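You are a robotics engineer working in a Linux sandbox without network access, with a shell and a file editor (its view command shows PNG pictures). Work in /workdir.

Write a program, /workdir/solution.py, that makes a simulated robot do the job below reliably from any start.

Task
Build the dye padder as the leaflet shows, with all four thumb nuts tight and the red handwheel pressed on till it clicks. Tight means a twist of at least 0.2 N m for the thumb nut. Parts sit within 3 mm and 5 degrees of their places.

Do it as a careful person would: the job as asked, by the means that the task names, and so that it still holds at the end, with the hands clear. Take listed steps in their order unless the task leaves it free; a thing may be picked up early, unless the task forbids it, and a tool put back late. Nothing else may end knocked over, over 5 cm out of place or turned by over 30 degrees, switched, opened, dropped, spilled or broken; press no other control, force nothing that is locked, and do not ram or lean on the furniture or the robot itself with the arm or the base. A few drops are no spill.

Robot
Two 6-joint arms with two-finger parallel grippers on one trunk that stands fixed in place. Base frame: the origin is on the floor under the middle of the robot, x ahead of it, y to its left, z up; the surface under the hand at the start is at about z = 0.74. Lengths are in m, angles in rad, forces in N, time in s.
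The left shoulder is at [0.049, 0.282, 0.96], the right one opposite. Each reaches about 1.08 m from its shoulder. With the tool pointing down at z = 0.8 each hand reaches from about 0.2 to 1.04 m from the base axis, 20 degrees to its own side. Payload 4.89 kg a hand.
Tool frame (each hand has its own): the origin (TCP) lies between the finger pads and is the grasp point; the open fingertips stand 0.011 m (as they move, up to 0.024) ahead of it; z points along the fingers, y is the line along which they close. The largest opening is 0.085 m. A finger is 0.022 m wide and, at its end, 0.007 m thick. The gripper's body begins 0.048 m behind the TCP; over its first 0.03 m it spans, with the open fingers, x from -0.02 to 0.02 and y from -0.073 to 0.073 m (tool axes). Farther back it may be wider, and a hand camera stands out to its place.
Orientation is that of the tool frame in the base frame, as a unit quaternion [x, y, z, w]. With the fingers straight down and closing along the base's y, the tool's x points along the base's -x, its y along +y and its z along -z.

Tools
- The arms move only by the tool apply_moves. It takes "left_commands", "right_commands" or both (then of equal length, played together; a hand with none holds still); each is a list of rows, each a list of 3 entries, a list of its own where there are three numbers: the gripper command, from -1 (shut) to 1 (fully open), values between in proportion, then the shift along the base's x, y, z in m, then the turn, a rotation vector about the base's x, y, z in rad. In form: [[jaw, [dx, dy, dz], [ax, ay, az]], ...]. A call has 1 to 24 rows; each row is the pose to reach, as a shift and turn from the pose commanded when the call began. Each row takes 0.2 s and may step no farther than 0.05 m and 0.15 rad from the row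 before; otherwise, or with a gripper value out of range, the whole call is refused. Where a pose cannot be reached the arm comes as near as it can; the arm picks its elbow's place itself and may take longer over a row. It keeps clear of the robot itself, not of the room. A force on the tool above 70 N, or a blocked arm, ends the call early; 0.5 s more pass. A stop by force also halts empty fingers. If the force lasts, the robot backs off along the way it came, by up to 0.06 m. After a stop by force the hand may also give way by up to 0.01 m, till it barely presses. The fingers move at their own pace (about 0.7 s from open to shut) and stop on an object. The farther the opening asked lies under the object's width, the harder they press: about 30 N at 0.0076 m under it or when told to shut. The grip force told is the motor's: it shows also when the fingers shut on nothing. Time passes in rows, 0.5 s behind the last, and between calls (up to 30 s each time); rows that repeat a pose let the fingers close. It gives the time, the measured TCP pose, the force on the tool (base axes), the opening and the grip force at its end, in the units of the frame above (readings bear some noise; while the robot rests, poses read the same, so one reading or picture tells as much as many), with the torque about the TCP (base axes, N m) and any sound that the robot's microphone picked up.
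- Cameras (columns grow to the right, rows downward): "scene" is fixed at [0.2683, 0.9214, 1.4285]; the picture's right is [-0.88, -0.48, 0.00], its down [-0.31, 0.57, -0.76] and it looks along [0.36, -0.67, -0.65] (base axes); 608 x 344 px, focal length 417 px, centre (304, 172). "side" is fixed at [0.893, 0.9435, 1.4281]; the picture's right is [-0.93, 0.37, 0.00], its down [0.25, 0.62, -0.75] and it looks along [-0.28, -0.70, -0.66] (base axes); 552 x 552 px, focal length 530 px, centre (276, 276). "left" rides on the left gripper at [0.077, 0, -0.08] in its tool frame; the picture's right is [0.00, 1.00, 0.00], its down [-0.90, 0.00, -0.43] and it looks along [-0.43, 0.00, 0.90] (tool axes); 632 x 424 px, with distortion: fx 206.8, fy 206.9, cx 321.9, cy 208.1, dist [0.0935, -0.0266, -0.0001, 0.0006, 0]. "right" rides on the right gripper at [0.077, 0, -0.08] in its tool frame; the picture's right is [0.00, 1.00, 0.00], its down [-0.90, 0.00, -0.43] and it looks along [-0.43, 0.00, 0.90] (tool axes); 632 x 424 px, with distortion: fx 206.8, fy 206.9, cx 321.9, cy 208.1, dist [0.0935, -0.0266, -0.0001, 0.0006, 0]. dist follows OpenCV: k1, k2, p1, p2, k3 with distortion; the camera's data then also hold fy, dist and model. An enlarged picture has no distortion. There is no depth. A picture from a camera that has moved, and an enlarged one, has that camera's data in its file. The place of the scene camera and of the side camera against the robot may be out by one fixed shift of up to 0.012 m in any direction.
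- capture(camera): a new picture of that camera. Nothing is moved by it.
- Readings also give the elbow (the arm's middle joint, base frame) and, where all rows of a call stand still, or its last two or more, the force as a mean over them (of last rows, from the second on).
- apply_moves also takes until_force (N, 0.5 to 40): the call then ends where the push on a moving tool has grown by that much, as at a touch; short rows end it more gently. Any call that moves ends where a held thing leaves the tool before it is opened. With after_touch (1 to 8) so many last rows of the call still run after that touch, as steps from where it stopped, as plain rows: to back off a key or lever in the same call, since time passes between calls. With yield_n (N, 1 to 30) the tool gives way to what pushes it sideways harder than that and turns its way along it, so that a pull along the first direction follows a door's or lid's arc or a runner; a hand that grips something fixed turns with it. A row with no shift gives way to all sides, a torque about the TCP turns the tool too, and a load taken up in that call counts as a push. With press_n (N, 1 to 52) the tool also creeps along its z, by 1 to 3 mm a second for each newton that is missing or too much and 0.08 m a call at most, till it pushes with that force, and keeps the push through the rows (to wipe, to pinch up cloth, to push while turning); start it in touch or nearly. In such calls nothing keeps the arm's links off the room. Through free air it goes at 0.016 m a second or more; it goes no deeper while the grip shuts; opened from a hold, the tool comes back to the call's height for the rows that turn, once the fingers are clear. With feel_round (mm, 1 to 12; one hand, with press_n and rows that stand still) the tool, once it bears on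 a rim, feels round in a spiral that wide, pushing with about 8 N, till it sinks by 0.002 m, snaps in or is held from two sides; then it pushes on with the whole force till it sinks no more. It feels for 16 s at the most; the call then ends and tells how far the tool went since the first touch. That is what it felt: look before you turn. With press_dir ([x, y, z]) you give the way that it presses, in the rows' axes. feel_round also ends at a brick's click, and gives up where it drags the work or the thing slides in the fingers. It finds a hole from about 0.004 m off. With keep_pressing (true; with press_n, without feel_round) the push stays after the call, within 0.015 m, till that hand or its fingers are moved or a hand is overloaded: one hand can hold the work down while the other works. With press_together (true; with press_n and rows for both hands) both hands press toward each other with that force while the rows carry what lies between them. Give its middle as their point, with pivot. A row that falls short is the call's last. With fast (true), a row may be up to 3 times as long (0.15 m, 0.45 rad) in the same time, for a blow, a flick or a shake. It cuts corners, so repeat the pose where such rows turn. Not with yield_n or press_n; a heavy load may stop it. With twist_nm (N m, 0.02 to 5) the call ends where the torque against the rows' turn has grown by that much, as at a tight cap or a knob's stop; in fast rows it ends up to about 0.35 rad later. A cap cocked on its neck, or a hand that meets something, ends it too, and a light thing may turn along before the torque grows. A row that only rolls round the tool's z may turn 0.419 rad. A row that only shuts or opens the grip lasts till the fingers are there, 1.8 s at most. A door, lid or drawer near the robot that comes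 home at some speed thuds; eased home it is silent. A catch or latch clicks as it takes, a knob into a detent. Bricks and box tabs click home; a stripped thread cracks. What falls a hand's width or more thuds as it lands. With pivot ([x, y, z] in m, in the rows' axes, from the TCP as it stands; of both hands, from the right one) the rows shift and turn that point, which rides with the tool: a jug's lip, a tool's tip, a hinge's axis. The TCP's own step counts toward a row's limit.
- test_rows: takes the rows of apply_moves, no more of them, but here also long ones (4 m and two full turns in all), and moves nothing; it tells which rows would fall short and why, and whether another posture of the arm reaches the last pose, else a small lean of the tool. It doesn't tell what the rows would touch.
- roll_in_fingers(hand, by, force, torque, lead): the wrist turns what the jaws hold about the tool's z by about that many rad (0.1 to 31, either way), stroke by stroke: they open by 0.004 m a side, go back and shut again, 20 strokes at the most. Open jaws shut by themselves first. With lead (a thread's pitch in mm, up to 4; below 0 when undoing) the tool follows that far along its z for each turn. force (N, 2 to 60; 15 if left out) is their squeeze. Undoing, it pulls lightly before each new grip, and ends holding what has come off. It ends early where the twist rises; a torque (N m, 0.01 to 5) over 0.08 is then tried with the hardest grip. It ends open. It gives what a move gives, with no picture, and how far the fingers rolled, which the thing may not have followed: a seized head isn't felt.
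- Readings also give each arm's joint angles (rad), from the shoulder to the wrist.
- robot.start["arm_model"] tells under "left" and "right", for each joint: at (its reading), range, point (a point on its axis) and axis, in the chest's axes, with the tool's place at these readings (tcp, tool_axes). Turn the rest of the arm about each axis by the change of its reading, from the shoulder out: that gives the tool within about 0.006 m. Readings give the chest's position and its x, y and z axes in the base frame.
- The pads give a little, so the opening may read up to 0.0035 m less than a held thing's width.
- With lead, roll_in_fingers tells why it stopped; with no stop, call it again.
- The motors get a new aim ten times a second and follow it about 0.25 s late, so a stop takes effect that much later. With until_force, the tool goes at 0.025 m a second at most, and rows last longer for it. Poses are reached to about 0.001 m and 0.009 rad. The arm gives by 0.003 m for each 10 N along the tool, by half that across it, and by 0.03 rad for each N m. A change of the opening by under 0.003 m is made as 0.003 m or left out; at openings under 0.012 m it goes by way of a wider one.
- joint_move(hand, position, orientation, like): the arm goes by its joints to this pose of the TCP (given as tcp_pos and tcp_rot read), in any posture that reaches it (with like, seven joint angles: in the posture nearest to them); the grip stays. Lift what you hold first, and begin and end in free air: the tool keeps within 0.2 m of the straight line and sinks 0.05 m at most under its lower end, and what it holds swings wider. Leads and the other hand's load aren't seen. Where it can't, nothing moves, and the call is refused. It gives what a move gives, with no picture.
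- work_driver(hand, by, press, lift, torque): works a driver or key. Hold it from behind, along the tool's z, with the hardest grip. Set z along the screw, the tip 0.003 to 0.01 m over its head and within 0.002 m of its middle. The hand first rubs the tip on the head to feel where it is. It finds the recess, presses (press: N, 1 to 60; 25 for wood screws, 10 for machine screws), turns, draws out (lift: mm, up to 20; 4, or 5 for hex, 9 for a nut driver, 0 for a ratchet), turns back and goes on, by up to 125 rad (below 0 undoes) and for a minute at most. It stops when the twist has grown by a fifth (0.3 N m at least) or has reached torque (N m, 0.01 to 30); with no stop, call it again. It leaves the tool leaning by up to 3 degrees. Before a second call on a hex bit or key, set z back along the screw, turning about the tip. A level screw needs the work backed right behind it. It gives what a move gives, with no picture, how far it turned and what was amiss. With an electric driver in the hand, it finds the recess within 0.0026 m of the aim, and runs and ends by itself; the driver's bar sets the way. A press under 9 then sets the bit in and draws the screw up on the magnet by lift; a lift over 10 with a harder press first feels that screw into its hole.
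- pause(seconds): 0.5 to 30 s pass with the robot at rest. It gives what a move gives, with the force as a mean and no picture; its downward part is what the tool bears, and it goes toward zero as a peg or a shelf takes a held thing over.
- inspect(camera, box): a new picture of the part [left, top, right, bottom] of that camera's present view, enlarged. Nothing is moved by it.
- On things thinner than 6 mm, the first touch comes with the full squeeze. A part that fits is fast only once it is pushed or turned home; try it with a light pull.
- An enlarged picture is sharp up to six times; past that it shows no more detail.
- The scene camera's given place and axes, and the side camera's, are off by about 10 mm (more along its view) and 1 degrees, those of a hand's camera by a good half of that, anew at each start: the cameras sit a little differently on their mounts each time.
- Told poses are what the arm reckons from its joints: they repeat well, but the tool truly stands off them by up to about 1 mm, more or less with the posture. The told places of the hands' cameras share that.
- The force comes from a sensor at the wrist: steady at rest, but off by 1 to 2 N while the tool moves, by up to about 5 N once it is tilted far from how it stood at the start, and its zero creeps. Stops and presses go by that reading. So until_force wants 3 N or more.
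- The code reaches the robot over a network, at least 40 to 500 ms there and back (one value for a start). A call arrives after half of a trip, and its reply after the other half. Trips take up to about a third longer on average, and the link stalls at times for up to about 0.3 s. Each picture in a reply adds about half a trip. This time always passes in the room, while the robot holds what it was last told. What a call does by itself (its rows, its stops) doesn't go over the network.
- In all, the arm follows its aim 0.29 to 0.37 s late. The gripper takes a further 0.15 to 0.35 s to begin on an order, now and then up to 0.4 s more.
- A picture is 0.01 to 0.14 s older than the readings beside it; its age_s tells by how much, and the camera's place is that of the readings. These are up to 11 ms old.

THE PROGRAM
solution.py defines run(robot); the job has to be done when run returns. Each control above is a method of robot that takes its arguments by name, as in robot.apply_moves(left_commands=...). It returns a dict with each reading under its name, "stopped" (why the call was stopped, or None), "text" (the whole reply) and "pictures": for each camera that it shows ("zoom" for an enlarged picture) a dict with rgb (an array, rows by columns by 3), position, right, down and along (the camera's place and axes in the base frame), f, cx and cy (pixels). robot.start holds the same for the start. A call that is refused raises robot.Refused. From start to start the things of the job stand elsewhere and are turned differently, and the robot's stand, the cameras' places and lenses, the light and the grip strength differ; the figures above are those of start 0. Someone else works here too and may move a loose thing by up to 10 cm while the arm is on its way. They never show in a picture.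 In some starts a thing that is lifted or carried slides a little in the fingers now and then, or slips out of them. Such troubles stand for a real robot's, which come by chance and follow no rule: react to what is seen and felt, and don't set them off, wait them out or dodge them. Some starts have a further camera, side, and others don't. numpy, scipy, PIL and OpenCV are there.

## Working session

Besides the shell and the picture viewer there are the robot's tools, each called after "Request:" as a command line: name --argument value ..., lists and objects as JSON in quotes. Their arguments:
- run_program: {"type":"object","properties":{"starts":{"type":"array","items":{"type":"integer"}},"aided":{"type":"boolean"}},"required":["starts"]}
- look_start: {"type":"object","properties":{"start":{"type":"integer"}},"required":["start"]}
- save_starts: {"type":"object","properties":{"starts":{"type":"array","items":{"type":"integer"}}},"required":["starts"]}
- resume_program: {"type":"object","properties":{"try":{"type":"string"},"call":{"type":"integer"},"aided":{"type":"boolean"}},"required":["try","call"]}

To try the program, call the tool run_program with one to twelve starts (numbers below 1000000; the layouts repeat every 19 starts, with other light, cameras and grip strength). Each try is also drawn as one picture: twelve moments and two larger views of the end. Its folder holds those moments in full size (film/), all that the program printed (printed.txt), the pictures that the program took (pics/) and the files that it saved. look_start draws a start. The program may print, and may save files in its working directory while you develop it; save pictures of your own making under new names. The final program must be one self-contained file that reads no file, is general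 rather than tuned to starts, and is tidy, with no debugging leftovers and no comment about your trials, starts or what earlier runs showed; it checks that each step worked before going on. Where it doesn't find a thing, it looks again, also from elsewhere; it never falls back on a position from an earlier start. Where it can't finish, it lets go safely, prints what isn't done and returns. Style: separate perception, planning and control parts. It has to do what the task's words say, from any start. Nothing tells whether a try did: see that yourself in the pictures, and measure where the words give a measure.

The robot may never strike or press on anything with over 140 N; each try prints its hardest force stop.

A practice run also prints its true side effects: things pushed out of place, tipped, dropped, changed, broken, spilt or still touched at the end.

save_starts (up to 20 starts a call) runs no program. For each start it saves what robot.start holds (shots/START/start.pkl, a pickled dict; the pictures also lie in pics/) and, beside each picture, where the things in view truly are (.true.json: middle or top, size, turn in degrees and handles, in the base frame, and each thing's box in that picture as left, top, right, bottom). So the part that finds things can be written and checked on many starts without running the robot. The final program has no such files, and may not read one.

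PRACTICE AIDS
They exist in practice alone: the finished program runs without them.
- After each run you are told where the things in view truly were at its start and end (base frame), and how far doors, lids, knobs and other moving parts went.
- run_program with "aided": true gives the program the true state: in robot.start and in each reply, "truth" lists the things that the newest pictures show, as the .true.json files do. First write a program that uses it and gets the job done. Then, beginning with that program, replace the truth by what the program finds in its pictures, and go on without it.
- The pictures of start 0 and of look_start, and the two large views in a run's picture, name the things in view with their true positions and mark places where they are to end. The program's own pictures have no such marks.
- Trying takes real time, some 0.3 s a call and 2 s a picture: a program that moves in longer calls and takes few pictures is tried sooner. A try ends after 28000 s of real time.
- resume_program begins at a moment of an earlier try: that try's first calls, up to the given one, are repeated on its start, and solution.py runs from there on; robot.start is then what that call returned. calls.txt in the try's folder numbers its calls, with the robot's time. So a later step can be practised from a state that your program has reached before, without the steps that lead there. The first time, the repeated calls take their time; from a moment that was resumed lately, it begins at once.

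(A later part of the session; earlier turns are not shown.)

Request:
run_program --starts '[0]'

```text
start 0: the program ran to its end; ended at 25 s after 38 calls; force stops 0; side effects: none; picture: runs/003_start0/film.png
truly, at the start (base frame, m): padder base middle [0.585, 0.237, 0.81], turned 58.0 degrees; dye trough middle [0.829, 0.609, 0.759], turned 177.0 degrees; dip bar middle [0.746, 0.461, 0.754], turned 90.0 degrees; bottom bearing block middle [0.791, 0.095, 0.75], turned -91.0 degrees; bottom bearing block middle [0.666, -0.198, 0.766], turned -144.0 degrees; double bearing block middle [0.755, -0.04, 0.768], turned -113.0 degrees; double bearing block middle [0.768, -0.089, 0.768], turned -90.0 degrees; cap bearing block middle [0.768, -0.139, 0.757], turned -90.0 degrees; cap bearing block middle [0.768, -0.189, 0.757], turned -90.0 degrees; black roller middle [0.638, 0.54, 0.77], turned -180.0 degrees; orange roller middle [0.571, 0.55, 0.77], turned -180.0 degrees; spring buffer middle [0.723, 0.061, 0.758], turned 73.0 degrees; spring buffer middle [0.558, 0.06, 0.758], turned 127.0 degrees; spring buffer middle [0.627, 0.049, 0.758], turned -85.0 degrees; spring buffer middle [0.78, 0.009, 0.758], turned -158.0 degrees; thumb nut middle [0.552, -0.036, 0.755], turned 74.0 degrees
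truly, at the end (base frame, m): padder base middle [0.585, 0.237, 0.81], turned 58.0 degrees; dye trough middle [0.829, 0.609, 0.759], turned 177.0 degrees; dip bar middle [0.746, 0.461, 0.754], turned 90.0 degrees; bottom bearing block middle [0.791, 0.095, 0.75], turned -91.0 degrees; bottom bearing block middle [0.666, -0.198, 0.766], turned -144.0 degrees; double bearing block middle [0.755, -0.04, 0.768], turned -113.0 degrees; double bearing block middle [0.768, -0.089, 0.768], turned -90.0 degrees; cap bearing block middle [0.768, -0.139, 0.757], turned -90.0 degrees; cap bearing block middle [0.768, -0.189, 0.757], turned -90.0 degrees; black roller middle [0.638, 0.54, 0.77], turned -180.0 degrees; orange roller middle [0.571, 0.55, 0.77], turned -180.0 degrees; spring buffer middle [0.723, 0.061, 0.758], turned 73.0 degrees; spring buffer middle [0.558, 0.06, 0.758], turned 127.0 degrees; spring buffer middle [0.627, 0.049, 0.758], turned -85.0 degrees; spring buffer middle [0.78, 0.009, 0.758], turned -158.0 degrees; thumb nut middle [0.552, -0.036, 0.755], turned 74.0 degrees
```

```bash
cd /workdir; ls runs/*/pics | grep png | tr '\n' ' '
```

```text
000_left.png 000_right.png 000_scene.png 000_side.png 002_left.png 003_zoom.png 004_zoom.png 005_zoom.png 006_zoom.png 000_left.png 000_right.png 000_scene.png 000_side.png 002_left.png 003_zoom.png 004_zoom.png 005_zoom.png 006_zoom.png 007_zoom.png 008_zoom.png 009_zoom.png 010_zoom.png 011_zoom.png 014_left.png 015_zoom.png 017_left.png 018_zoom.png 020_left.png 021_zoom.png 024_left.png 025_zoom.png 027_left.png 028_zoom.png 031_left.png 032_zoom.png 034_right.png 035_zoom.png 036_zoom.png 038_right.png 039_zoom.png 041_zoom.png 042_zoom.png 
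```

```bash
cd /workdir; cat > mont.py <<'EOF'
import sys, cv2, numpy as np
def mont(files, out, cols=2, flip=False, scale=1.0, label=True):
    ims=[]
    for f in files:
        im = cv2.imread(f) if isinstance(f,str) else f
        if flip: im=im[::-1,::-1].copy()
        if scale!=1: im=cv2.resize(im,None,fx=scale,fy=scale,interpolation=cv2.INTER_AREA if scale<1 else cv2.INTER_CUBIC)
        if label and isinstance(f,str): cv2.putText(im,f.split('/')[-1][:-4],(3,14),0,0.45,(0,255,255),1)
        ims.append(im)
    h=max(i.shape[0] for i in ims); w=max(i.shape[1] for i in ims)
    rows=(len(ims)+cols-1)//cols
    o=np.zeros((rows*h,cols*w,3),np.uint8)
    for k,i in enumerate(ims): o[k//cols*h:k//cols*h+i.shape[0],k%cols*w:k%cols*w+i.shape[1]]=i
    cv2.imwrite(out,o)
if __name__=='__main__':
    import argparse
    a=argparse.ArgumentParser(); a.add_argument('f',nargs='+'); a.add_argument('-o',default='v/a.png'); a.add_argument('-c',type=int,default=2); a.add_argument('-f',dest='flip',action='store_true'); a.add_argument('-s',type=float,default=1)
    a=a.parse_args(); mont(a.f,a.o,a.c,a.flip,a.s)
EOF
d=runs/003_start0/pics; python3 mont.py $d/0{11,10,09,08,07,06,05,04,03}_zoom.png -c 3 -f -o v/a.png; python3 mont.py $d/0{15,18,21,25,28,32}_zoom.png -o v/b.png;  python3 mont.py $d/0{35,36,39,41,42}_zoom.png -o v/c.png; cat runs/003_start0/calls.txt | tr '\n' ';'
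```

```text
1 2.2 s joint_move;2 2.4 s capture;3 2.6 s inspect;4 2.9 s inspect;5 3.1 s inspect;6 3.3 s inspect;7 3.5 s inspect;8 3.8 s inspect;9 4.1 s inspect;10 4.4 s inspect;11 4.6 s inspect;12 6.9 s joint_move;13 7.0 s capture;14 7.3 s inspect;15 9.0 s joint_move;16 9.2 s capture;17 9.4 s inspect;18 11.6 s joint_move;19 11.8 s capture;20 12.0 s inspect;21 13.4 s joint_move;22 13.6 s capture;23 13.8 s inspect;24 16.3 s joint_move;25 16.4 s capture;26 16.7 s inspect;27 19.2 s joint_move;28 19.4 s capture;29 19.6 s inspect;30 21.2 s joint_move;31 21.4 s capture;32 21.7 s inspect;33 21.9 s inspect;34 23.8 s joint_move;35 24.0 s capture;36 24.2 s inspect;37 24.5 s inspect;38 24.7 s inspect;
```

View /workdir/v/a.png

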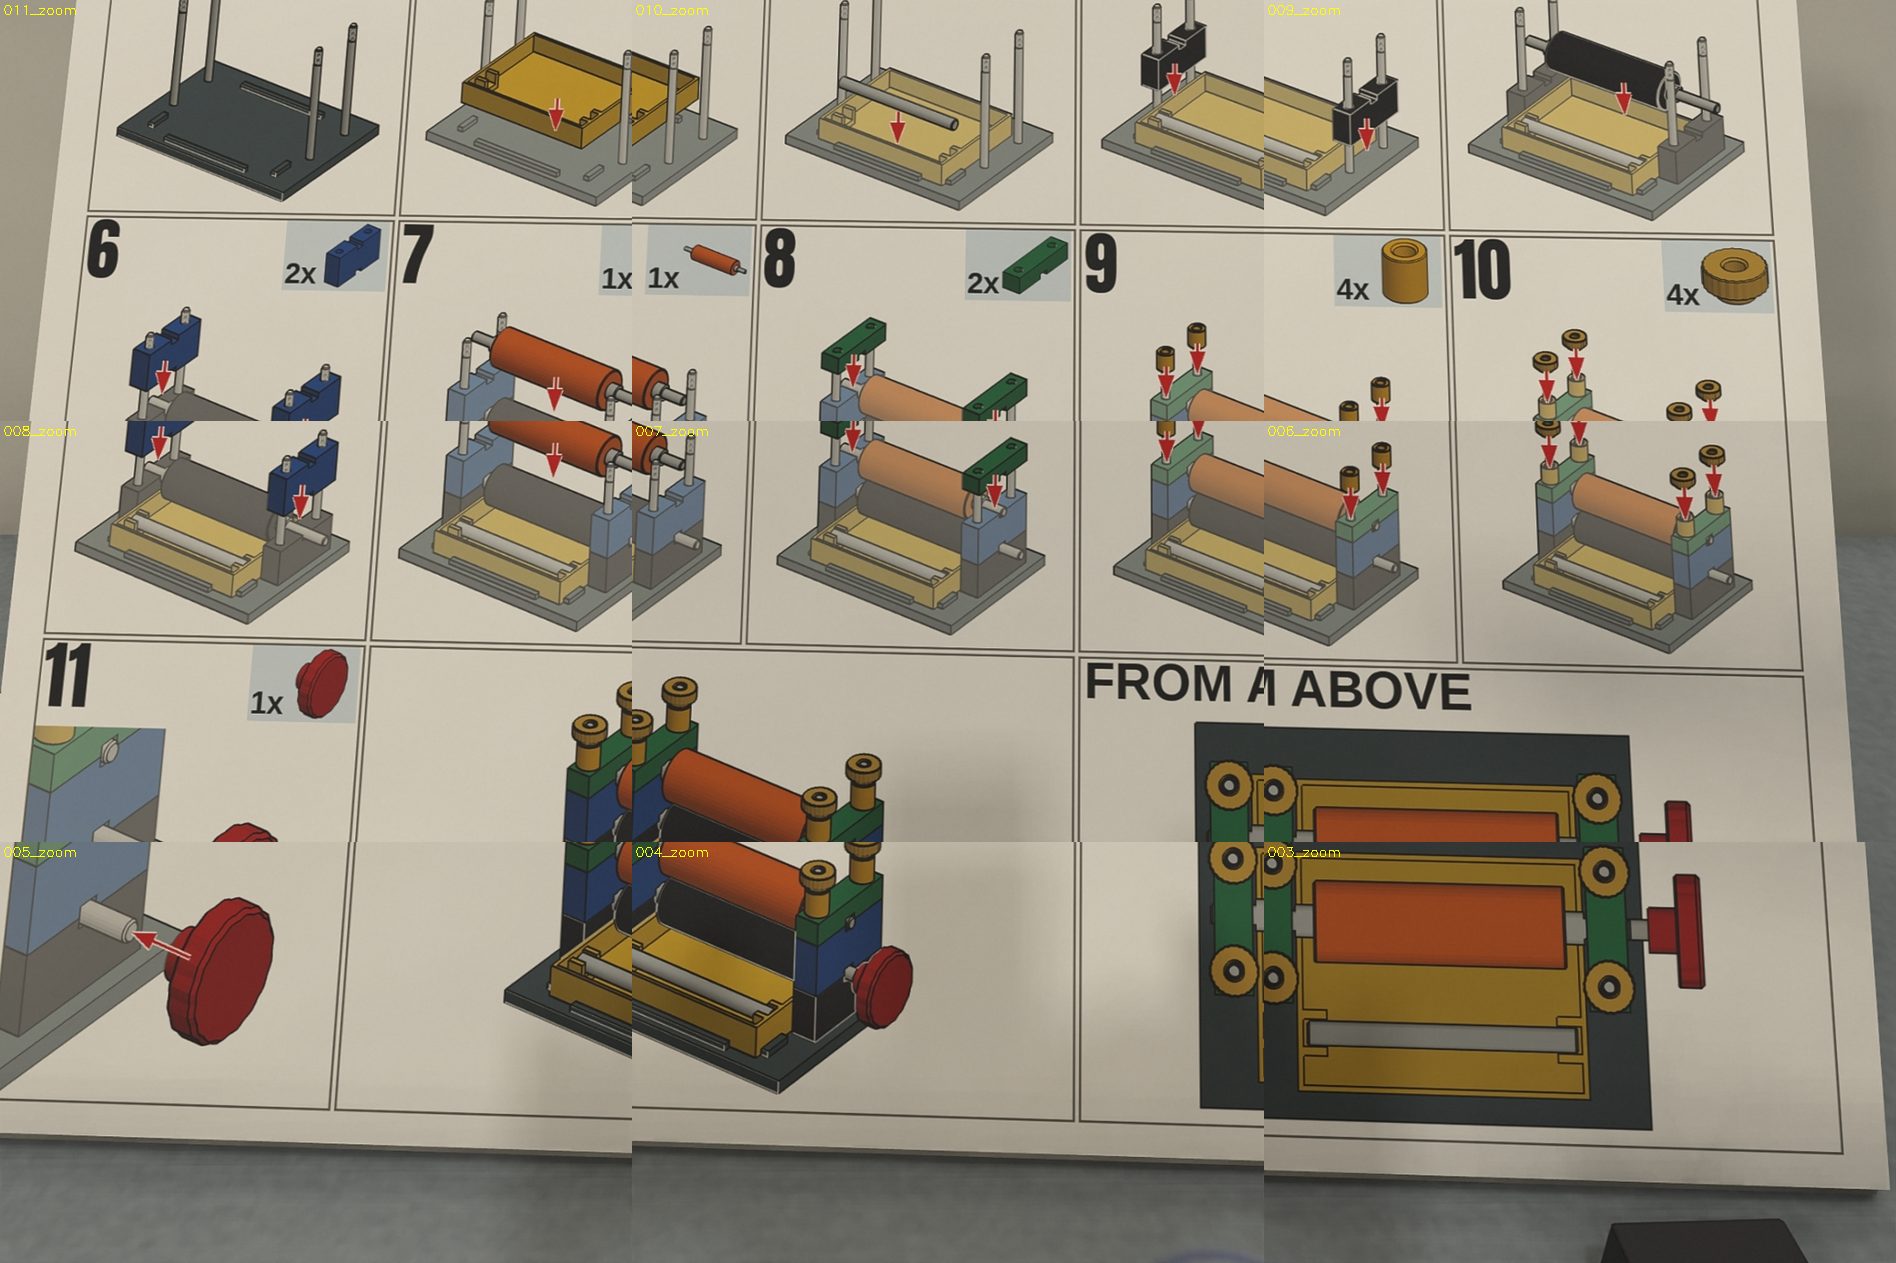

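View /workdir/v/b.png

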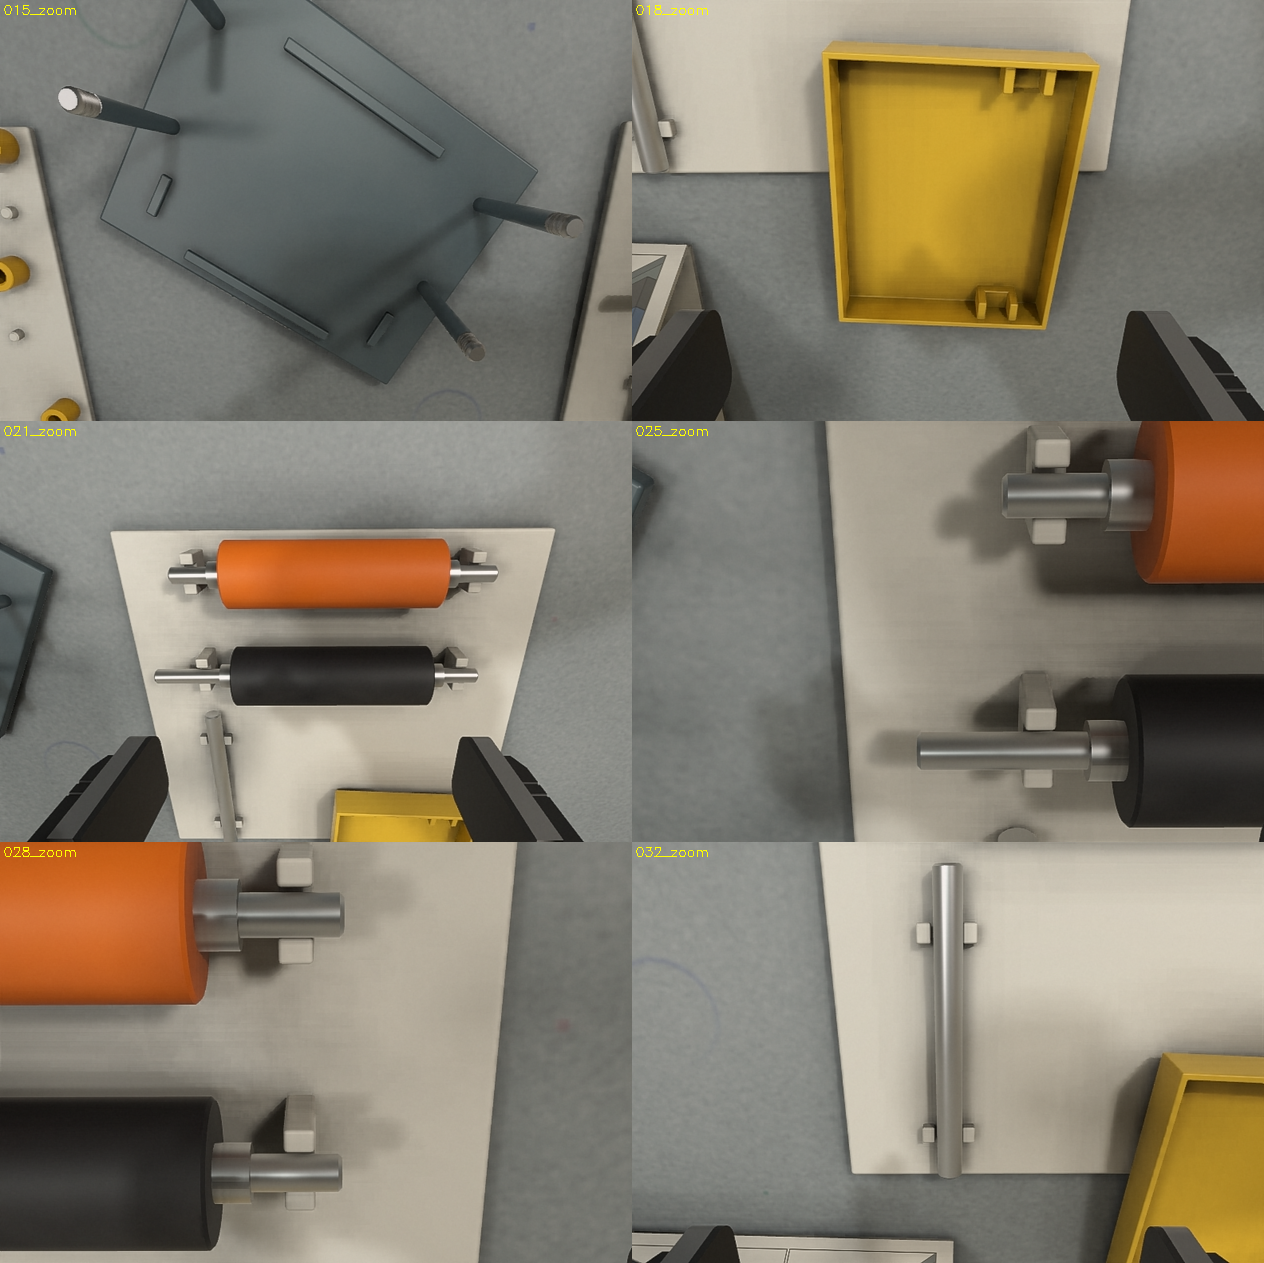

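View /workdir/v/c.png

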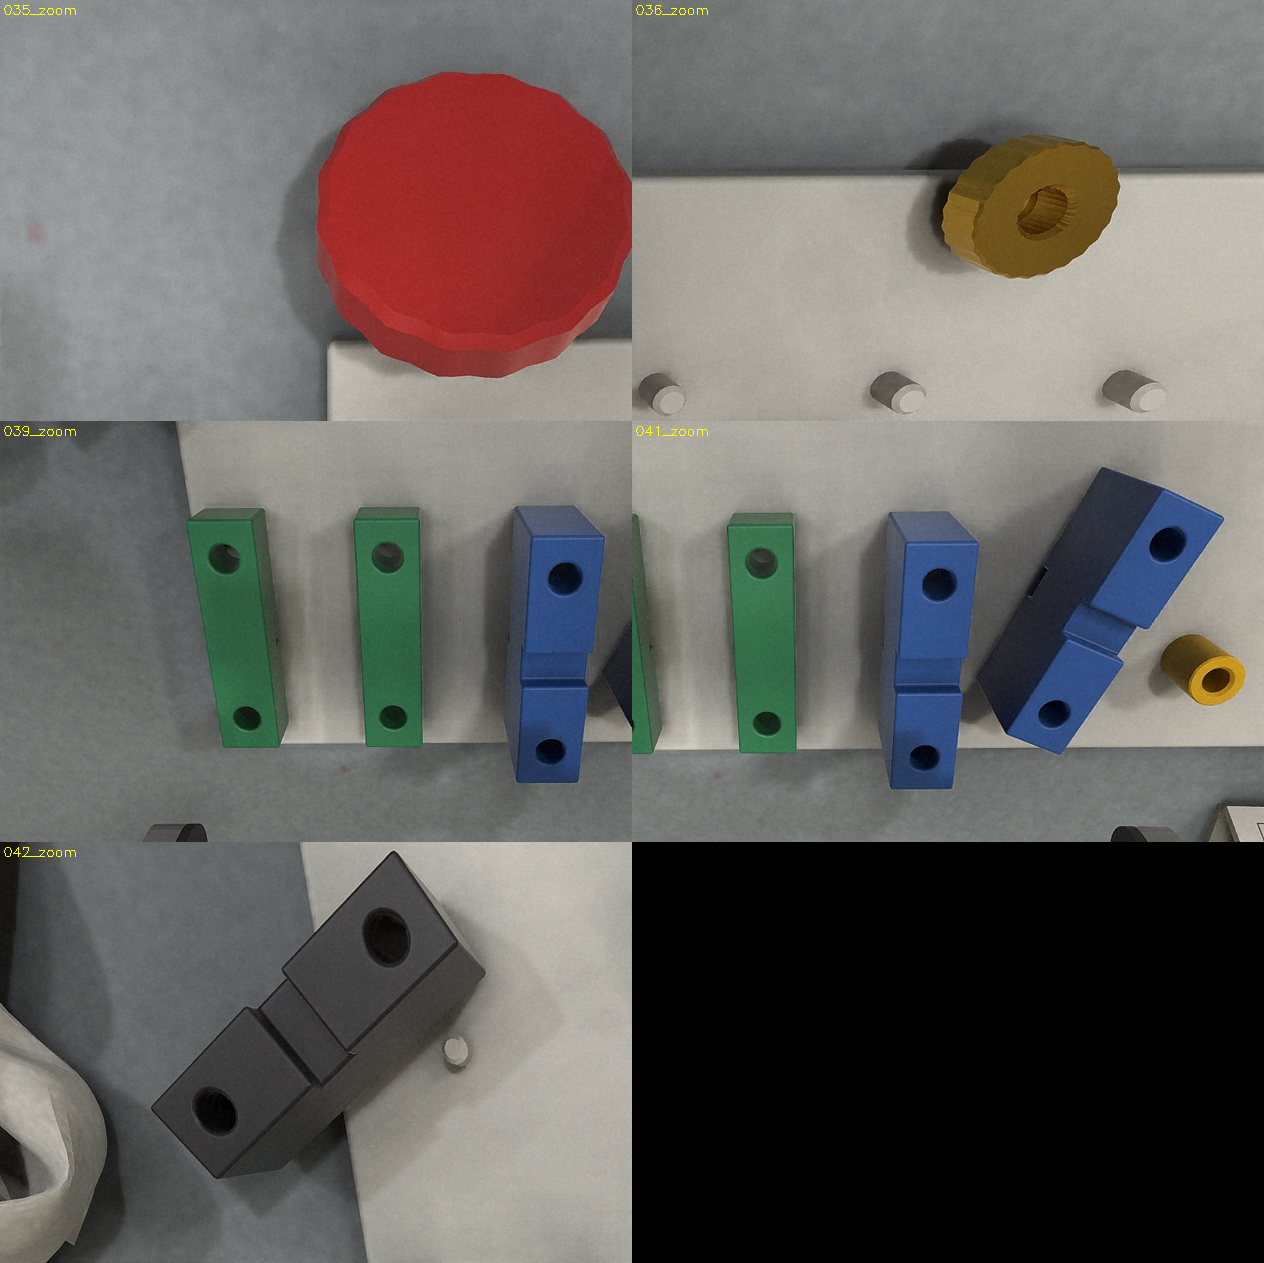

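```bash
cd /workdir; cat > dev.py <<'EOF'
import json, pickle, numpy as np, cv2
def load(path):
    j=json.load(open(path+'.json'))
    for k in ('position','right','down','along'): j[k]=np.array(j[k],float)
    j['rgb']=cv2.imread(path+'.png')[:,:,::-1].copy()
    return j
def proj(p,X):
    d=np.asarray(X,float)-p['position']; z=d@p['along']; x=d@p['right']/z; y=d@p['down']/z
    k=1
    if 'dist' in p:
        r2=np.minimum(x*x+y*y,2.6); k=1+p['dist'][0]*r2+p['dist'][1]*r2*r2
    u=np.stack([p['cx']+p['f']*x*k,p['cy']+p.get('fy',p['f'])*y*k],-1)
    return np.where((z>0)[...,None],u,-1e4)
def back(p,u,v,z):
    d=p['along']+p['right']*(u-p['cx'])/p['f']+p['down']*(v-p['cy'])/p['f']
    return p['position']+d*(z-p['position'][2])/d[2]
def ortho(p,z=0.745,res=0.003,x0=0.1,x1=1.2,y0=-0.6,y1=1.0):
    X,Y=np.meshgrid(np.arange(x1,x0,-res),np.arange(y1,y0,-res),indexing='ij')
    u=proj(p,np.stack([X,Y,np.full_like(X,z)],-1)).astype(np.float32)
    return cv2.remap(p['rgb'],u[...,0]-.5,u[...,1]-.5,cv2.INTER_LINEAR)
EOF
python3 -c "
from dev import *
from mont import mont
p=load('runs/003_start0/pics/015_zoom')
c=np.array([0.585,0.237]);a=np.radians(58);Rm=np.array([[np.cos(a),np.sin(a)],[-np.sin(a),np.cos(a)]])
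for u,v,z in [(68,98,.88),(574,228,.88),(476,352,.88),(178,128,.75),(478,205,.75),(421,286,.75),(221,24,.75),(101,218,.75),(538,172,.75),(387,384,.75)]:
    X=back(p,u,v,z); print(X.round(4), (Rm@(X[:2]-c)).round(4))
ims=[]
for i in range(19):
    s=pickle.load(open(f'shots/{i}/start.pkl','rb'))['pictures']
    o=ortho(s['scene'],res=0.004)
    for c in ('side','left'):
        q=ortho(s[c],res=0.004); m=o.sum(2)==0; o[m]=q[m]
    o=o[:,:,::-1].copy()
    for x in np.arange(0.2,1.2,0.2): cv2.line(o,(0,int((1.2-x)/.004)),(400,int((1.2-x)/.004)),(0,255,0),1); cv2.putText(o,'%.1f'%x,(0,int((1.2-x)/.004)),0,.35,(0,0,255))
    cv2.line(o,(250,0),(250,300),(0,255,0),1)
    cv2.putText(o,str(i),(370,15),0,.5,(0,255,255),2)
    ims.append(o)
mont(ims,'v/a.png',4)
"
```

```text
[0.5426 0.1565 0.88  ] [-0.0907 -0.0067]
[0.5846 0.3332 0.88  ] [0.0814 0.0514]
[0.6322 0.3031 0.88  ] [ 0.0811 -0.005 ]
[0.5444 0.1601 0.75  ] [-0.0867 -0.0063]
[0.5855 0.3333 0.75  ] [0.0819 0.0506]
[0.6332 0.3031 0.75  ] [ 0.0816 -0.0058]
[0.4969 0.1885 0.75  ] [-0.0878  0.049 ]
[0.5916 0.108  0.75  ] [-0.1059 -0.074 ]
[0.5678 0.3658 0.75  ] [0.1002 0.0828]
[0.7002 0.2848 0.75  ] [ 0.1016 -0.0724]
```

View /workdir/v/a.png

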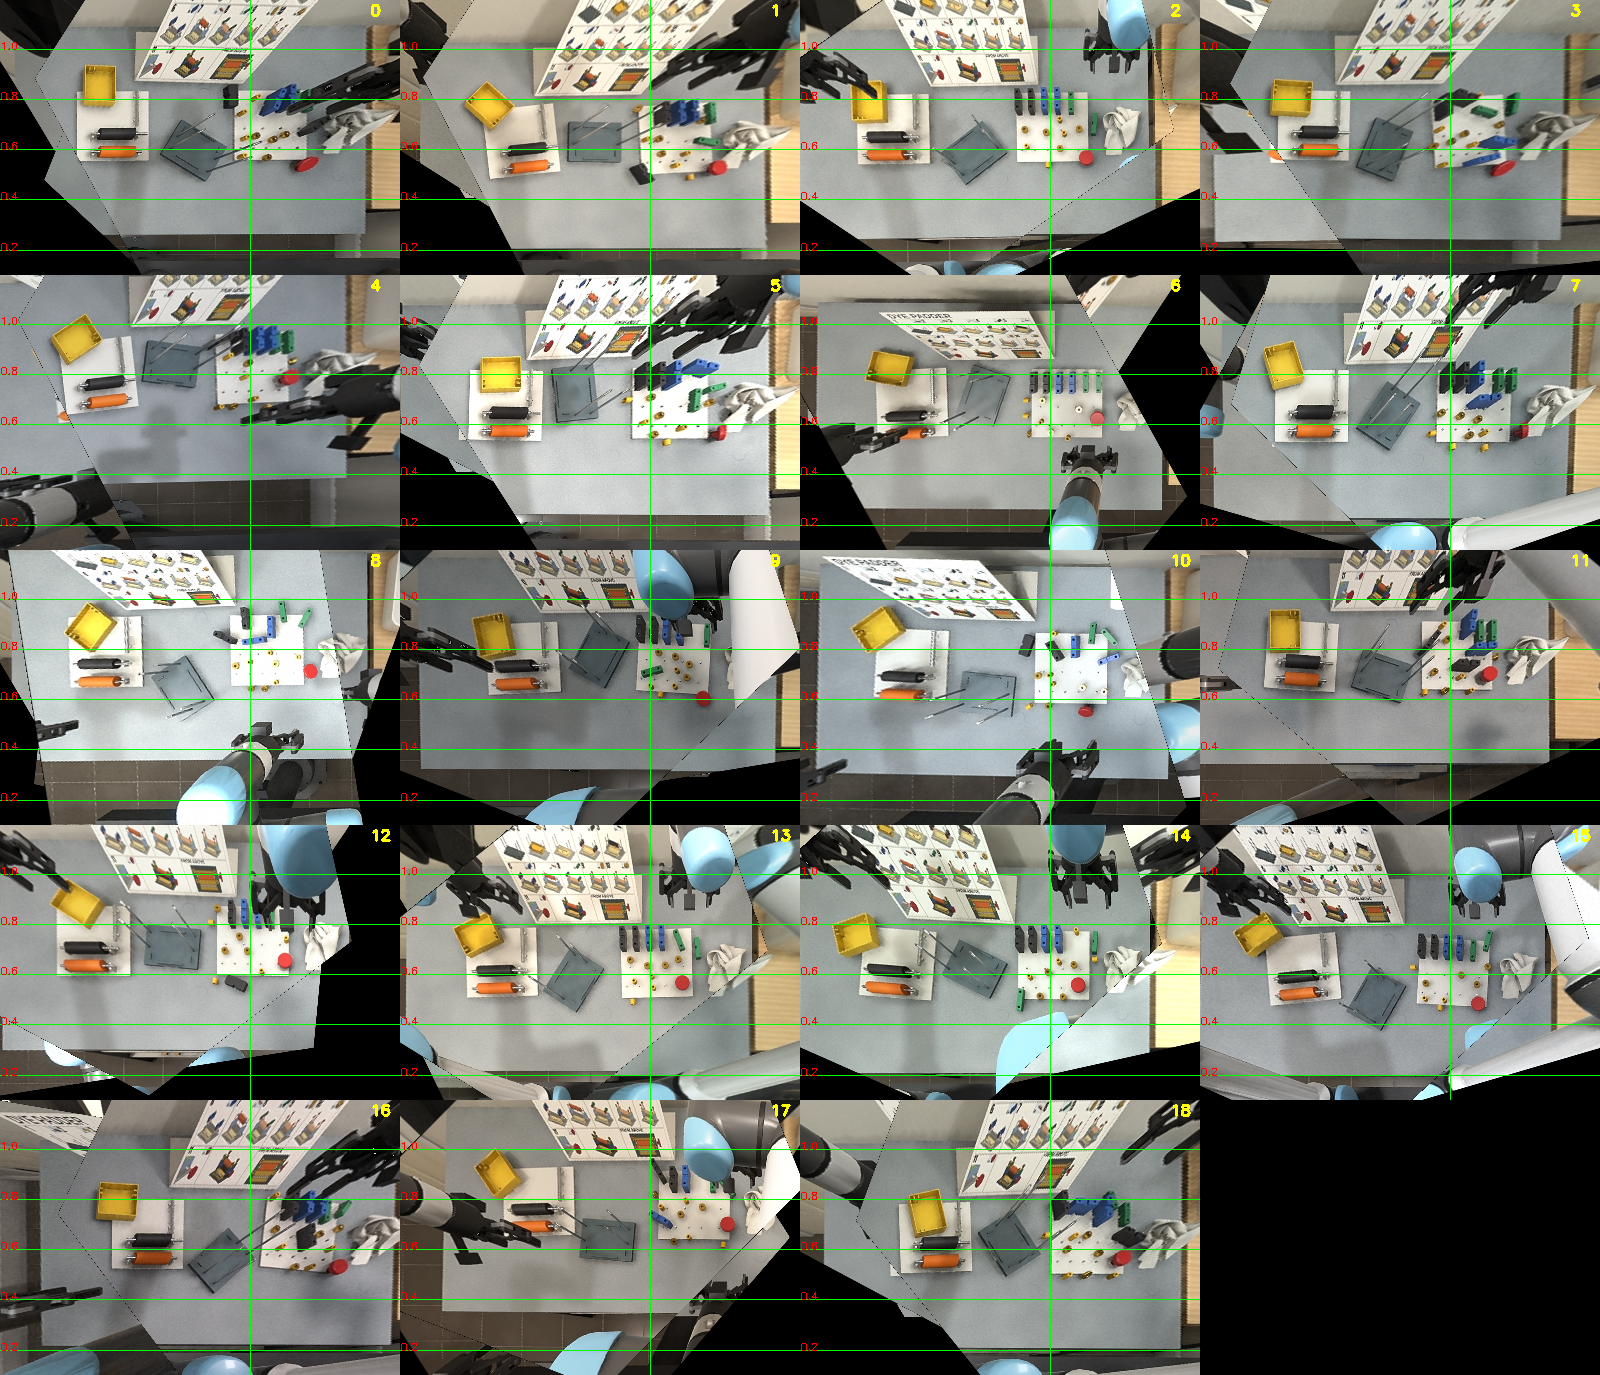

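```bash
cd /workdir; cat > solution.py <<'EOF'
import numpy as np, cv2, pickle, time
from scipy.spatial.transform import Rotation as R
def run(robot):
    Rd = R.from_quat([0,1,0,0])
    a=np.radians(58); ex=np.array([np.cos(a),np.sin(a),0]); ey=np.array([-np.sin(a),np.cos(a),0])
    c=np.array([0.585,0.237,0])
    def mv(rows, **k):
        t=time.time(); r=robot.apply_moves(left_commands=[[float(j),[float(x) for x in d],[float(x) for x in w]] for j,d,w in rows], **k)
        print('real %.2f'%(time.time()-t), list(r['pictures']), r['t'], r['stopped'], r['left_tcp_pos'], r['left_ft_force'], r['left_moment'], r['left_gripper_width'], r['left_grasp_force']); return r
    p=c+0.0845*ex+0.021*ey+[0,0,0.93]
    t=time.time()
    r=robot.joint_move(hand='left', position=list(p), orientation=list((R.from_rotvec([0,0,a])*Rd).as_quat()))
    print('jm', time.time()-t)
    r=mv([(1,[0,0,-0.02*i],[0,0,0]) for i in range(1,5)])
    print(r['text'], r.keys())
    mv([(-1,[0,0,0],[0,0,0])])
    r=mv([(-1,[0,0,0],[0,0,0])]*3)
    r=mv([(-1,[-0.01*i,-0.003*i,0],[0,0,0]) for i in range(1,10)])
    r=mv([(-1,[-0.005*i,-0.003*i,0],[0,0,-0.05*i]) for i in range(1,21)])
    r=mv([(-1,[0,0,0.002*i],[0,0,0]) for i in range(1,11)]+[(-1,[0,0,0.02],[0,0,0])]*3)
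    t=time.time(); r=robot.pause(seconds=1); print(time.time()-t, r['text'])
    r=mv([(-1,[0,0,-0.002*i],[0,0,0]) for i in range(1,11)])
    r=mv([(1,[0,0,0],[0,0,0])])
    r=mv([(1,[0,0,0.03*i],[0,0,0]) for i in range(1,6)])
    t=time.time(); r=robot.test_rows(left_commands=[[1,[0.7,0,0],[0,0,0]]]); print(time.time()-t, r)
    t=time.time(); r=robot.capture(camera='left'); print(time.time()-t)
    t=time.time(); r=robot.inspect(camera='left',box=[200,100,400,300]); print(time.time()-t, r['pictures']['zoom']['rgb'].shape, r['text'])
    t=time.time(); r=robot.inspect(camera='left',box=[0,0,632,424]); print(time.time()-t, r['pictures']['zoom']['rgb'].shape, r['text'])
    t=time.time(); r=robot.inspect(camera='side',box=[200,100,400,300]); print(time.time()-t, r['pictures']['zoom']['rgb'].shape, r['text'])
    t=time.time(); r=robot.inspect(camera='left',box=[200.5,100.5,240.3,130.1]); print(time.time()-t, r['pictures']['zoom']['rgb'].shape, r['text'])
EOF
```

```text
(no output)
```

Request:
run_program --starts '[0]' --aided true

```text
start 0: the program ran to its end; ended at 28 s after 17 calls; force stops 0; side effects: none; picture: runs/004_start0/film.png
truly, at the start (base frame, m): padder base middle [0.585, 0.237, 0.81], turned 58.0 degrees; dye trough middle [0.829, 0.609, 0.759], turned 177.0 degrees; dip bar middle [0.746, 0.461, 0.754], turned 90.0 degrees; bottom bearing block middle [0.791, 0.095, 0.75], turned -91.0 degrees; bottom bearing block middle [0.666, -0.198, 0.766], turned -144.0 degrees; double bearing block middle [0.755, -0.04, 0.768], turned -113.0 degrees; double bearing block middle [0.768, -0.089, 0.768], turned -90.0 degrees; cap bearing block middle [0.768, -0.139, 0.757], turned -90.0 degrees; cap bearing block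 middle [0.768, -0.189, 0.757], turned -90.0 degrees; black roller middle [0.638, 0.54, 0.77], turned -180.0 degrees; orange roller middle [0.571, 0.55, 0.77], turned -180.0 degrees; spring buffer middle [0.723, 0.061, 0.758], turned 73.0 degrees; spring buffer middle [0.558, 0.06, 0.758], turned 127.0 degrees; spring buffer middle [0.627, 0.049, 0.758], turned -85.0 degrees; spring buffer middle [0.78, 0.009, 0.758], turned -158.0 degrees; thumb nut middle [0.552, -0.036, 0.755], turned 74.0 degrees
truly, at the end (base frame, m): padder base middle [0.563, 0.234, 0.81], turned 67.0 degrees; dye trough middle [0.829, 0.609, 0.759], turned 177.0 degrees; dip bar middle [0.746, 0.461, 0.754], turned 90.0 degrees; bottom bearing block middle [0.791, 0.095, 0.75], turned -91.0 degrees; bottom bearing block middle [0.666, -0.198, 0.766], turned -144.0 degrees; double bearing block middle [0.755, -0.04, 0.768], turned -113.0 degrees; double bearing block middle [0.768, -0.089, 0.768], turned -90.0 degrees; cap bearing block middle [0.768, -0.139, 0.757], turned -90.0 degrees; cap bearing block middle [0.768, -0.189, 0.757], turned -90.0 degrees; black roller middle [0.638, 0.54, 0.77], turned -180.0 degrees; orange roller middle [0.571, 0.55, 0.77], turned -180.0 degrees; spring buffer middle [0.723, 0.061, 0.758], turned 73.0 degrees; spring buffer middle [0.558, 0.06, 0.758], turned 127.0 degrees; spring buffer middle [0.627, 0.049, 0.758], turned -85.0 degrees; spring buffer middle [0.78, 0.009, 0.758], turned -158.0 degrees; thumb nut middle [0.552, -0.036, 0.755], turned 74.0 degrees
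0.609, 0.759], 'size': [0.146, 0.116, 0.024], 'yaw': 177.0, 'tilt': 5, 'foot_top_z': [0.74, 0.778]}, {'name': 'dip bar', 'centre': [0.746, 0.461, 0.754], 'size': [0.012, 0.012, 0.136], 'yaw': 90.0, 'tilt': 90, 'foot_top_z': [0.747, 0.76]}, {'name': 'bottom bearing block', 'centre': [0.791, 0.095, 0.75], 'size': [0.02, 0.08, 0.036], 'yaw': -91.0, 'tilt': 90, 'foot_top_z': [0.74, 0.76]}, {'name': 'bottom bearing block', 'centre': [0.666, -0.198, 0.766], 'size': [0.02, 0.08, 0.036], 'yaw': -144.0, 'tilt': 0, 'foot_top_z': [0.748, 0.784]}, {'name': 'double bearing block', 'centre': [0.755, -0.04, 0.768], 'size': [0.02, 0.08, 0.04], 'yaw': -113.0, 'tilt': 0, 'foot_top_z': [0.748, 0.788]}, {'name': 'double bearing block', 'centre': [0.768, -0.089, 0.768], 'size': [0.02, 0.08, 0.04], 'yaw': -90.0, 'tilt': 0, 'foot_top_z': [0.748, 0.788]}, {'name': 'cap bearing block', 'centre': [0.768, -0.139, 0.757], 'size': [0.02, 0.08, 0.018], 'yaw': -90.0, 'tilt': 0, 'foot_top_z': [0.748, 0.766]}, {'name': 'cap bearing block', 'centre': [0.768, -0.189, 0.757], 'size': [0.02, 0.08, 0.018], 'yaw': -90.0, 'tilt': 0, 'foot_top_z': [0.748, 0.766]}, {'name': 'black roller', 'centre': [0.638, 0.54, 0.77], 'size': [0.04, 0.04, 0.215], 'yaw': -180.0, 'tilt': 90, 'foot_top_z': [0.747, 0.793]}, {'name': 'orange roller', 'centre': [0.571, 0.55, 0.77], 'size': [0.04, 0.04, 0.194], 'yaw': -180.0, 'tilt': 90, 'foot_top_z': [0.747, 0.793]}, {'name': 'spring buffer', 'centre': [0.723, 0.061, 0.758], 'size': [0.018, 0.018, 0.02], 'yaw': 73.0, 'tilt': 0, 'foot_top_z': [0.748, 0.768]}, {'name': 'spring buffer', 'centre': [0.558, 0.06, 0.758], 'size': [0.018, 0.018, 0.02], 'yaw': 127.0, 'tilt': 0, 'foot_top_z': [0.748, 0.768]}, {'name': 'spring buffer', 'centre': [0.627, 0.049, 0.758], 'size': [0.018, 0.018, 0.02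], 'yaw': -85.0, 'tilt': 0, 'foot_top_z': [0.748, 0.768]}, {'name': 'spring buffer', 'centre': [0.78, 0.009, 0.758], 'size': [0.018, 0.018, 0.02], 'yaw': -158.0, 'tilt': 0, 'foot_top_z': [0.748, 0.768]}, {'name': 'thumb nut', 'centre': [0.552, -0.036, 0.755], 'size': [0.026, 0.026, 0.014], 'yaw': 74.0, 'tilt': 0, 'foot_top_z': [0.748, 0.762]}], 'pictures': {}}
1.3084511756896973
1.2973675727844238 (421, 632, 3) 2.15 times; it has an f, cx and cy of its own
1.112562656402588 (421, 632, 3) 1.00 times; it has an f, cx and cy of its own
1.5625715255737305 (552, 552, 3) 2.76 times; it has an f, cx and cy of its own
1.090446949005127 (421, 632, 3) 14.59 times; it has an f, cx and cy of its own
```

```bash
cd /workdir; cat runs/004*/printed.txt; ls runs/004*/pics | grep png | tr '\n' ' '
```

```text
jm 1.8528637886047363
real 1.63 [] 3.7 None [0.6121, 0.32, 0.8503] [-0.1, -0.7, 0.1] [0.09, 0.0, 0.02] 0.0853 0.1
t: 3.7
left_tcp_pos: [0.6121, 0.32, 0.8503]
left_tcp_rot: [-0.485, 0.875, 0.001, -0.001]
left_ft_force: [-0.1, -0.7, 0.1]
left_moment: [0.09, 0.0, 0.02]
left_gripper_width: 0.0853
left_grasp_force: 0.1
left_joint angles: [-0.061, 0.372, 0.0, 1.936, 2.307, 1.573, 0.951]
left_elbow: [0.2151, 0.423, 1.3561]
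right_tcp_pos: [0.6837, -0.319, 1.0153]
right_tcp_rot: [0.0, 1.0, 0.0, 0.0]
right_ft_force: [0.1, 0.3, 0.1]
right_moment: [-0.05, 0.02, -0.01]
right_gripper_width: 0.0853
right_grasp_force: 0.1
right_joint angles: [-0.054, 0.335, 0.0, 1.506, 1.84, 1.571, -0.054]
right_elbow: [0.2, -0.4201, 1.3612]
left joints allow a turn about the tool's z of: [4.014, -2.094]
chest position: [-0.0, -0.0, 0.9601]
chest axes: [[1.0, 0.0, 0.0], [0.0, 1.0, 0.0], [0.0, 0.0, 1.0]] dict_keys(['stopped', 'text', 't', 'left_tcp_pos', 'left_tcp_rot', 'left_ft_force', 'left_moment', 'left_gripper_width', 'left_grasp_force', 'left_joint angles', 'left_elbow', 'right_tcp_pos', 'right_tcp_rot', 'right_ft_force', 'right_moment', 'right_gripper_width', 'right_grasp_force', 'right_joint angles', 'right_elbow', "left joints allow a turn about the tool's z of", 'chest position', 'chest axes', 'truth', 'pictures'])
real 3.16 [] 6.0 None [0.6138, 0.3191, 0.8513] [5.6, -2.4, 3.1] [0.09, -0.07, 0.15] 0.0639 29.6
real 2.96 [] 7.6 None [0.6137, 0.3192, 0.8511] [5.7, -2.9, 4.4] [0.38, 0.55, 0.21] 0.0639 29.6
real 3.44 [] 9.9 stopped in row 7 (left hand): the held thing left the tool; the commanded pose is now the measured one [0.5453, 0.2996, 0.8499] [-0.1, -0.7, -0.5] [0.09, 0.0, -0.03] 0.0269 1.9
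real 5.16 [] 14.7 None [0.4452, 0.2401, 0.8502] [-0.1, -0.3, -0.5] [0.07, 0.0, 0.0] 0.0 22.5
real 3.71 [] 18.2 None [0.4452, 0.2402, 0.8702] [-0.2, -1.1, 0.0] [0.15, -0.03, -0.01] 0.0 23.2
1.5162837505340576 t: 19.8
left_tcp_pos: [0.4452, 0.2402, 0.8702]
left_tcp_rot: [-0.007, 1.0, -0.001, 0.003]
left_ft_force: [-0.2, -0.9, 0.0]
left_mean force: [-0.19, -0.87, -0.02]
left_moment: [0.12, -0.03, 0.0]
left_gripper_width: 0.0
left_grasp_force: 22.7
left_joint angles: [0.115, 0.049, 0.0, 2.292, 2.344, 1.569, 0.131]
left_elbow: [0.0801, 0.4111, 1.3851]
right_tcp_pos: [0.6837, -0.319, 1.0153]
right_tcp_rot: [0.0, 1.0, 0.0, 0.0]
right_ft_force: [0.1, 0.0, 0.0]
right_mean force: [0.22, 0.08, 0.13]
right_moment: [-0.03, 0.01, 0.0]
right_gripper_width: 0.0853
right_grasp_force: 0.0
right_joint angles: [-0.054, 0.335, 0.0, 1.504, 1.84, 1.571, -0.054]
right_elbow: [0.2, -0.4201, 1.3612]
chest position: [-0.0, -0.0, 0.9601]
chest axes: [[1.0, 0.0, 0.0], [0.0, 1.0, 0.0], [0.0, 0.0, 1.0]]
real 3.38 [] 22.8 None [0.4451, 0.2402, 0.8501] [0.0, -0.6, 0.3] [0.11, 0.01, 0.0] 0.0 23.0
real 1.72 [] 24.9 None [0.4451, 0.2401, 0.8501] [-0.1, -0.5, 0.3] [0.1, 0.0, 0.0] 0.0847 0.1
real 2.57 [] 26.7 None [0.4449, 0.2399, 1.0005] [-0.4, -0.1, 0.1] [0.01, -0.01, -0.02] 0.0847 0.0
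0.3464183807373047 {'stopped': None, 'text': 'left hand would fall short: row 1 (row 1: joint 3 at its end (1 is at the shoulder); short by 0.226 m and 0.0 rad; no clear posture reaches the last pose from here)', 'left hand would fall short': 'row 1 (row 1: joint 3 at its end (1 is at the shoulder); short by 0.226 m and 0.0 rad; no clear posture reaches the last pose from here)', 'truth': [{'name': 'padder base', 'centre': [0.563, 0.234, 0.81], 'size': [0.206, 0.155, 0.14], 'yaw': 67.0, 'tilt': 0, 'foot_top_z': [0.74, 0.88]}, {'name': 'dye trough', 'centre': [0.829, 0.609, 0.759], 'size': [0.146, 0.116, 0.024], 'yaw': 177.0, 'tilt': 5, 'foot_top_z': [0.74, 0.778]}, {'name': 'dip bar', 'centre': [0.746, 0.461, 0.754], 'size': [0.012, 0.012, 0.136], 'yaw': 90.0, 'tilt': 90, 'foot_top_z': [0.747, 0.76]}, {'name': 'bottom bearing block', 'centre': [0.791, 0.095, 0.75], 'size': [0.02, 0.08, 0.036], 'yaw': -91.0, 'tilt': 90, 'foot_top_z': [0.74, 0.76]}, {'name': 'bottom bearing block', 'centre': [0.666, -0.198, 0.766], 'size': [0.02, 0.08, 0.036], 'yaw': -144.0, 'tilt': 0, 'foot_top_z': [0.748, 0.784]}, {'name': 'double bearing block', 'centre': [0.755, -0.04, 0.768], 'size': [0.02, 0.08, 0.04], 'yaw': -113.0, 'tilt': 0, 'foot_top_z': [0.748, 0.788]}, {'name': 'double bearing block', 'centre': [0.768, -0.089, 0.768], 'size': [0.02, 0.08, 0.04], 'yaw': -90.0, 'tilt': 0, 'foot_top_z': [0.748, 0.788]}, {'name': 'cap bearing block', 'centre': [0.768, -0.139, 0.757], 'size': [0.02, 0.08, 0.018], 'yaw': -90.0, 'tilt': 0, 'foot_top_z': [0.748, 0.766]}, {'name': 'cap bearing block', 'centre': [0.768, -0.189, 0.757], 'size': [0.02, 0.08, 0.018], 'yaw': -90.0, 'tilt': 0, 'foot_top_z': [0.748, 0.766]}, {'name': 'black roller', 'centre': [0.638, 0.54, 0.77], 'size': [0.04, 0.04, 0.215], 'yaw':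 -180.0, 'tilt': 90, 'foot_top_z': [0.747, 0.793]}, {'name': 'orange roller', 'centre': [0.571, 0.55, 0.77], 'size': [0.04, 0.04, 0.194], 'yaw': -180.0, 'tilt': 90, 'foot_top_z': [0.747, 0.793]}, {'name': 'spring buffer', 'centre': [0.723, 0.061, 0.758], 'size': [0.018, 0.018, 0.02], 'yaw': 73.0, 'tilt': 0, 'foot_top_z': [0.748, 0.768]}, {'name': 'spring buffer', 'centre': [0.558, 0.06, 0.758], 'size': [0.018, 0.018, 0.02], 'yaw': 127.0, 'tilt': 0, 'foot_top_z': [0.748, 0.768]}, {'name': 'spring buffer', 'centre': [0.627, 0.049, 0.758], 'size': [0.018, 0.018, 0.02], 'yaw': -85.0, 'tilt': 0, 'foot_top_z': [0.748, 0.768]}, {'name': 'spring buffer', 'centre': [0.78, 0.009, 0.758], 'size': [0.018, 0.018, 0.02], 'yaw': -158.0, 'tilt': 0, 'foot_top_z': [0.748, 0.768]}, {'name': 'thumb nut', 'centre': [0.552, -0.036, 0.755], 'size': [0.026, 0.026, 0.014], 'yaw': 74.0, 'tilt': 0, 'foot_top_z': [0.748, 0.762]}], 'pictures': {}}
1.3084511756896973
1.2973675727844238 (421, 632, 3) 2.15 times; it has an f, cx and cy of its own
1.112562656402588 (421, 632, 3) 1.00 times; it has an f, cx and cy of its own
1.5625715255737305 (552, 552, 3) 2.76 times; it has an f, cx and cy of its own
1.090446949005127 (421, 632, 3) 14.59 times; it has an f, cx and cy of its own
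000_left.png 000_right.png 000_scene.png 000_side.png 017_left.png 018_zoom.png 019_zoom.png 020_zoom.png 021_zoom.png 
```

```bash
cd /workdir; cat > solution.py <<'EOF'
import numpy as np, cv2, pickle, time
from scipy.spatial.transform import Rotation as R
def run(robot):
    print('begin', time.strftime('%H:%M:%S'))
    Rd = R.from_quat([0,1,0,0])
    b=[t for t in robot.start['truth'] if t['name']=='padder base'][0]
    a=np.radians(b['yaw']); ex=np.array([np.cos(a),np.sin(a),0]); ey=np.array([-np.sin(a),np.cos(a),0])
    c=np.array(b['centre'][:2]+[0])
    def mv(rows, **k):
        t=time.time(); r=robot.apply_moves(left_commands=[[float(j),[float(x) for x in d],[float(x) for x in w]] for j,d,w in rows], **k)
        b=[t for t in r['truth'] if t['name']=='padder base'][0]
        print('%.1f'%(time.time()-t), r['t'], r['stopped'], r['left_tcp_pos'], r['left_ft_force'], r['left_moment'], r['left_gripper_width'], r['left_grasp_force'], b['centre'], b['yaw'], b['tilt']); return r
    sg = -1 if ex[0]>0 else 1
    p=c+sg*0.0845*ex+0.021*ey+[0,0,0.93]
    yaw=(a+np.pi/2)%np.pi-np.pi/2
    r=robot.joint_move(hand='left', position=list(p), orientation=list((R.from_rotvec([0,0,yaw])*Rd).as_quat()))
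    r=mv([(1,[0,0,-0.02*i],[0,0,0]) for i in range(1,5)])
    mv([(-1,[0,0,0],[0,0,0])])
    for k in range(4):
        r=mv([(-1,[0,0,0.003],[0,0,0])]*3)
    for k in range(1):
        r=mv([(-1,[0,0,-0.004*i],[0,0,0]) for i in (1,2,3)])
    for k in range(8):
        r=mv([(-1,[-0.004*i,0,0],[0,0,0]) for i in range(1,4)])
    for k in range(6):
        r=mv([(-1,[0,0,0],[0,0,-0.04*i]) for i in range(1,4)])
    r=mv([(1,[0,0,0],[0,0,0])])
    r=mv([(1,[0,0,0.03*i],[0,0,0]) for i in range(1,6)])
    print('end', time.strftime('%H:%M:%S'))
EOF
```

```text
(no output)
```

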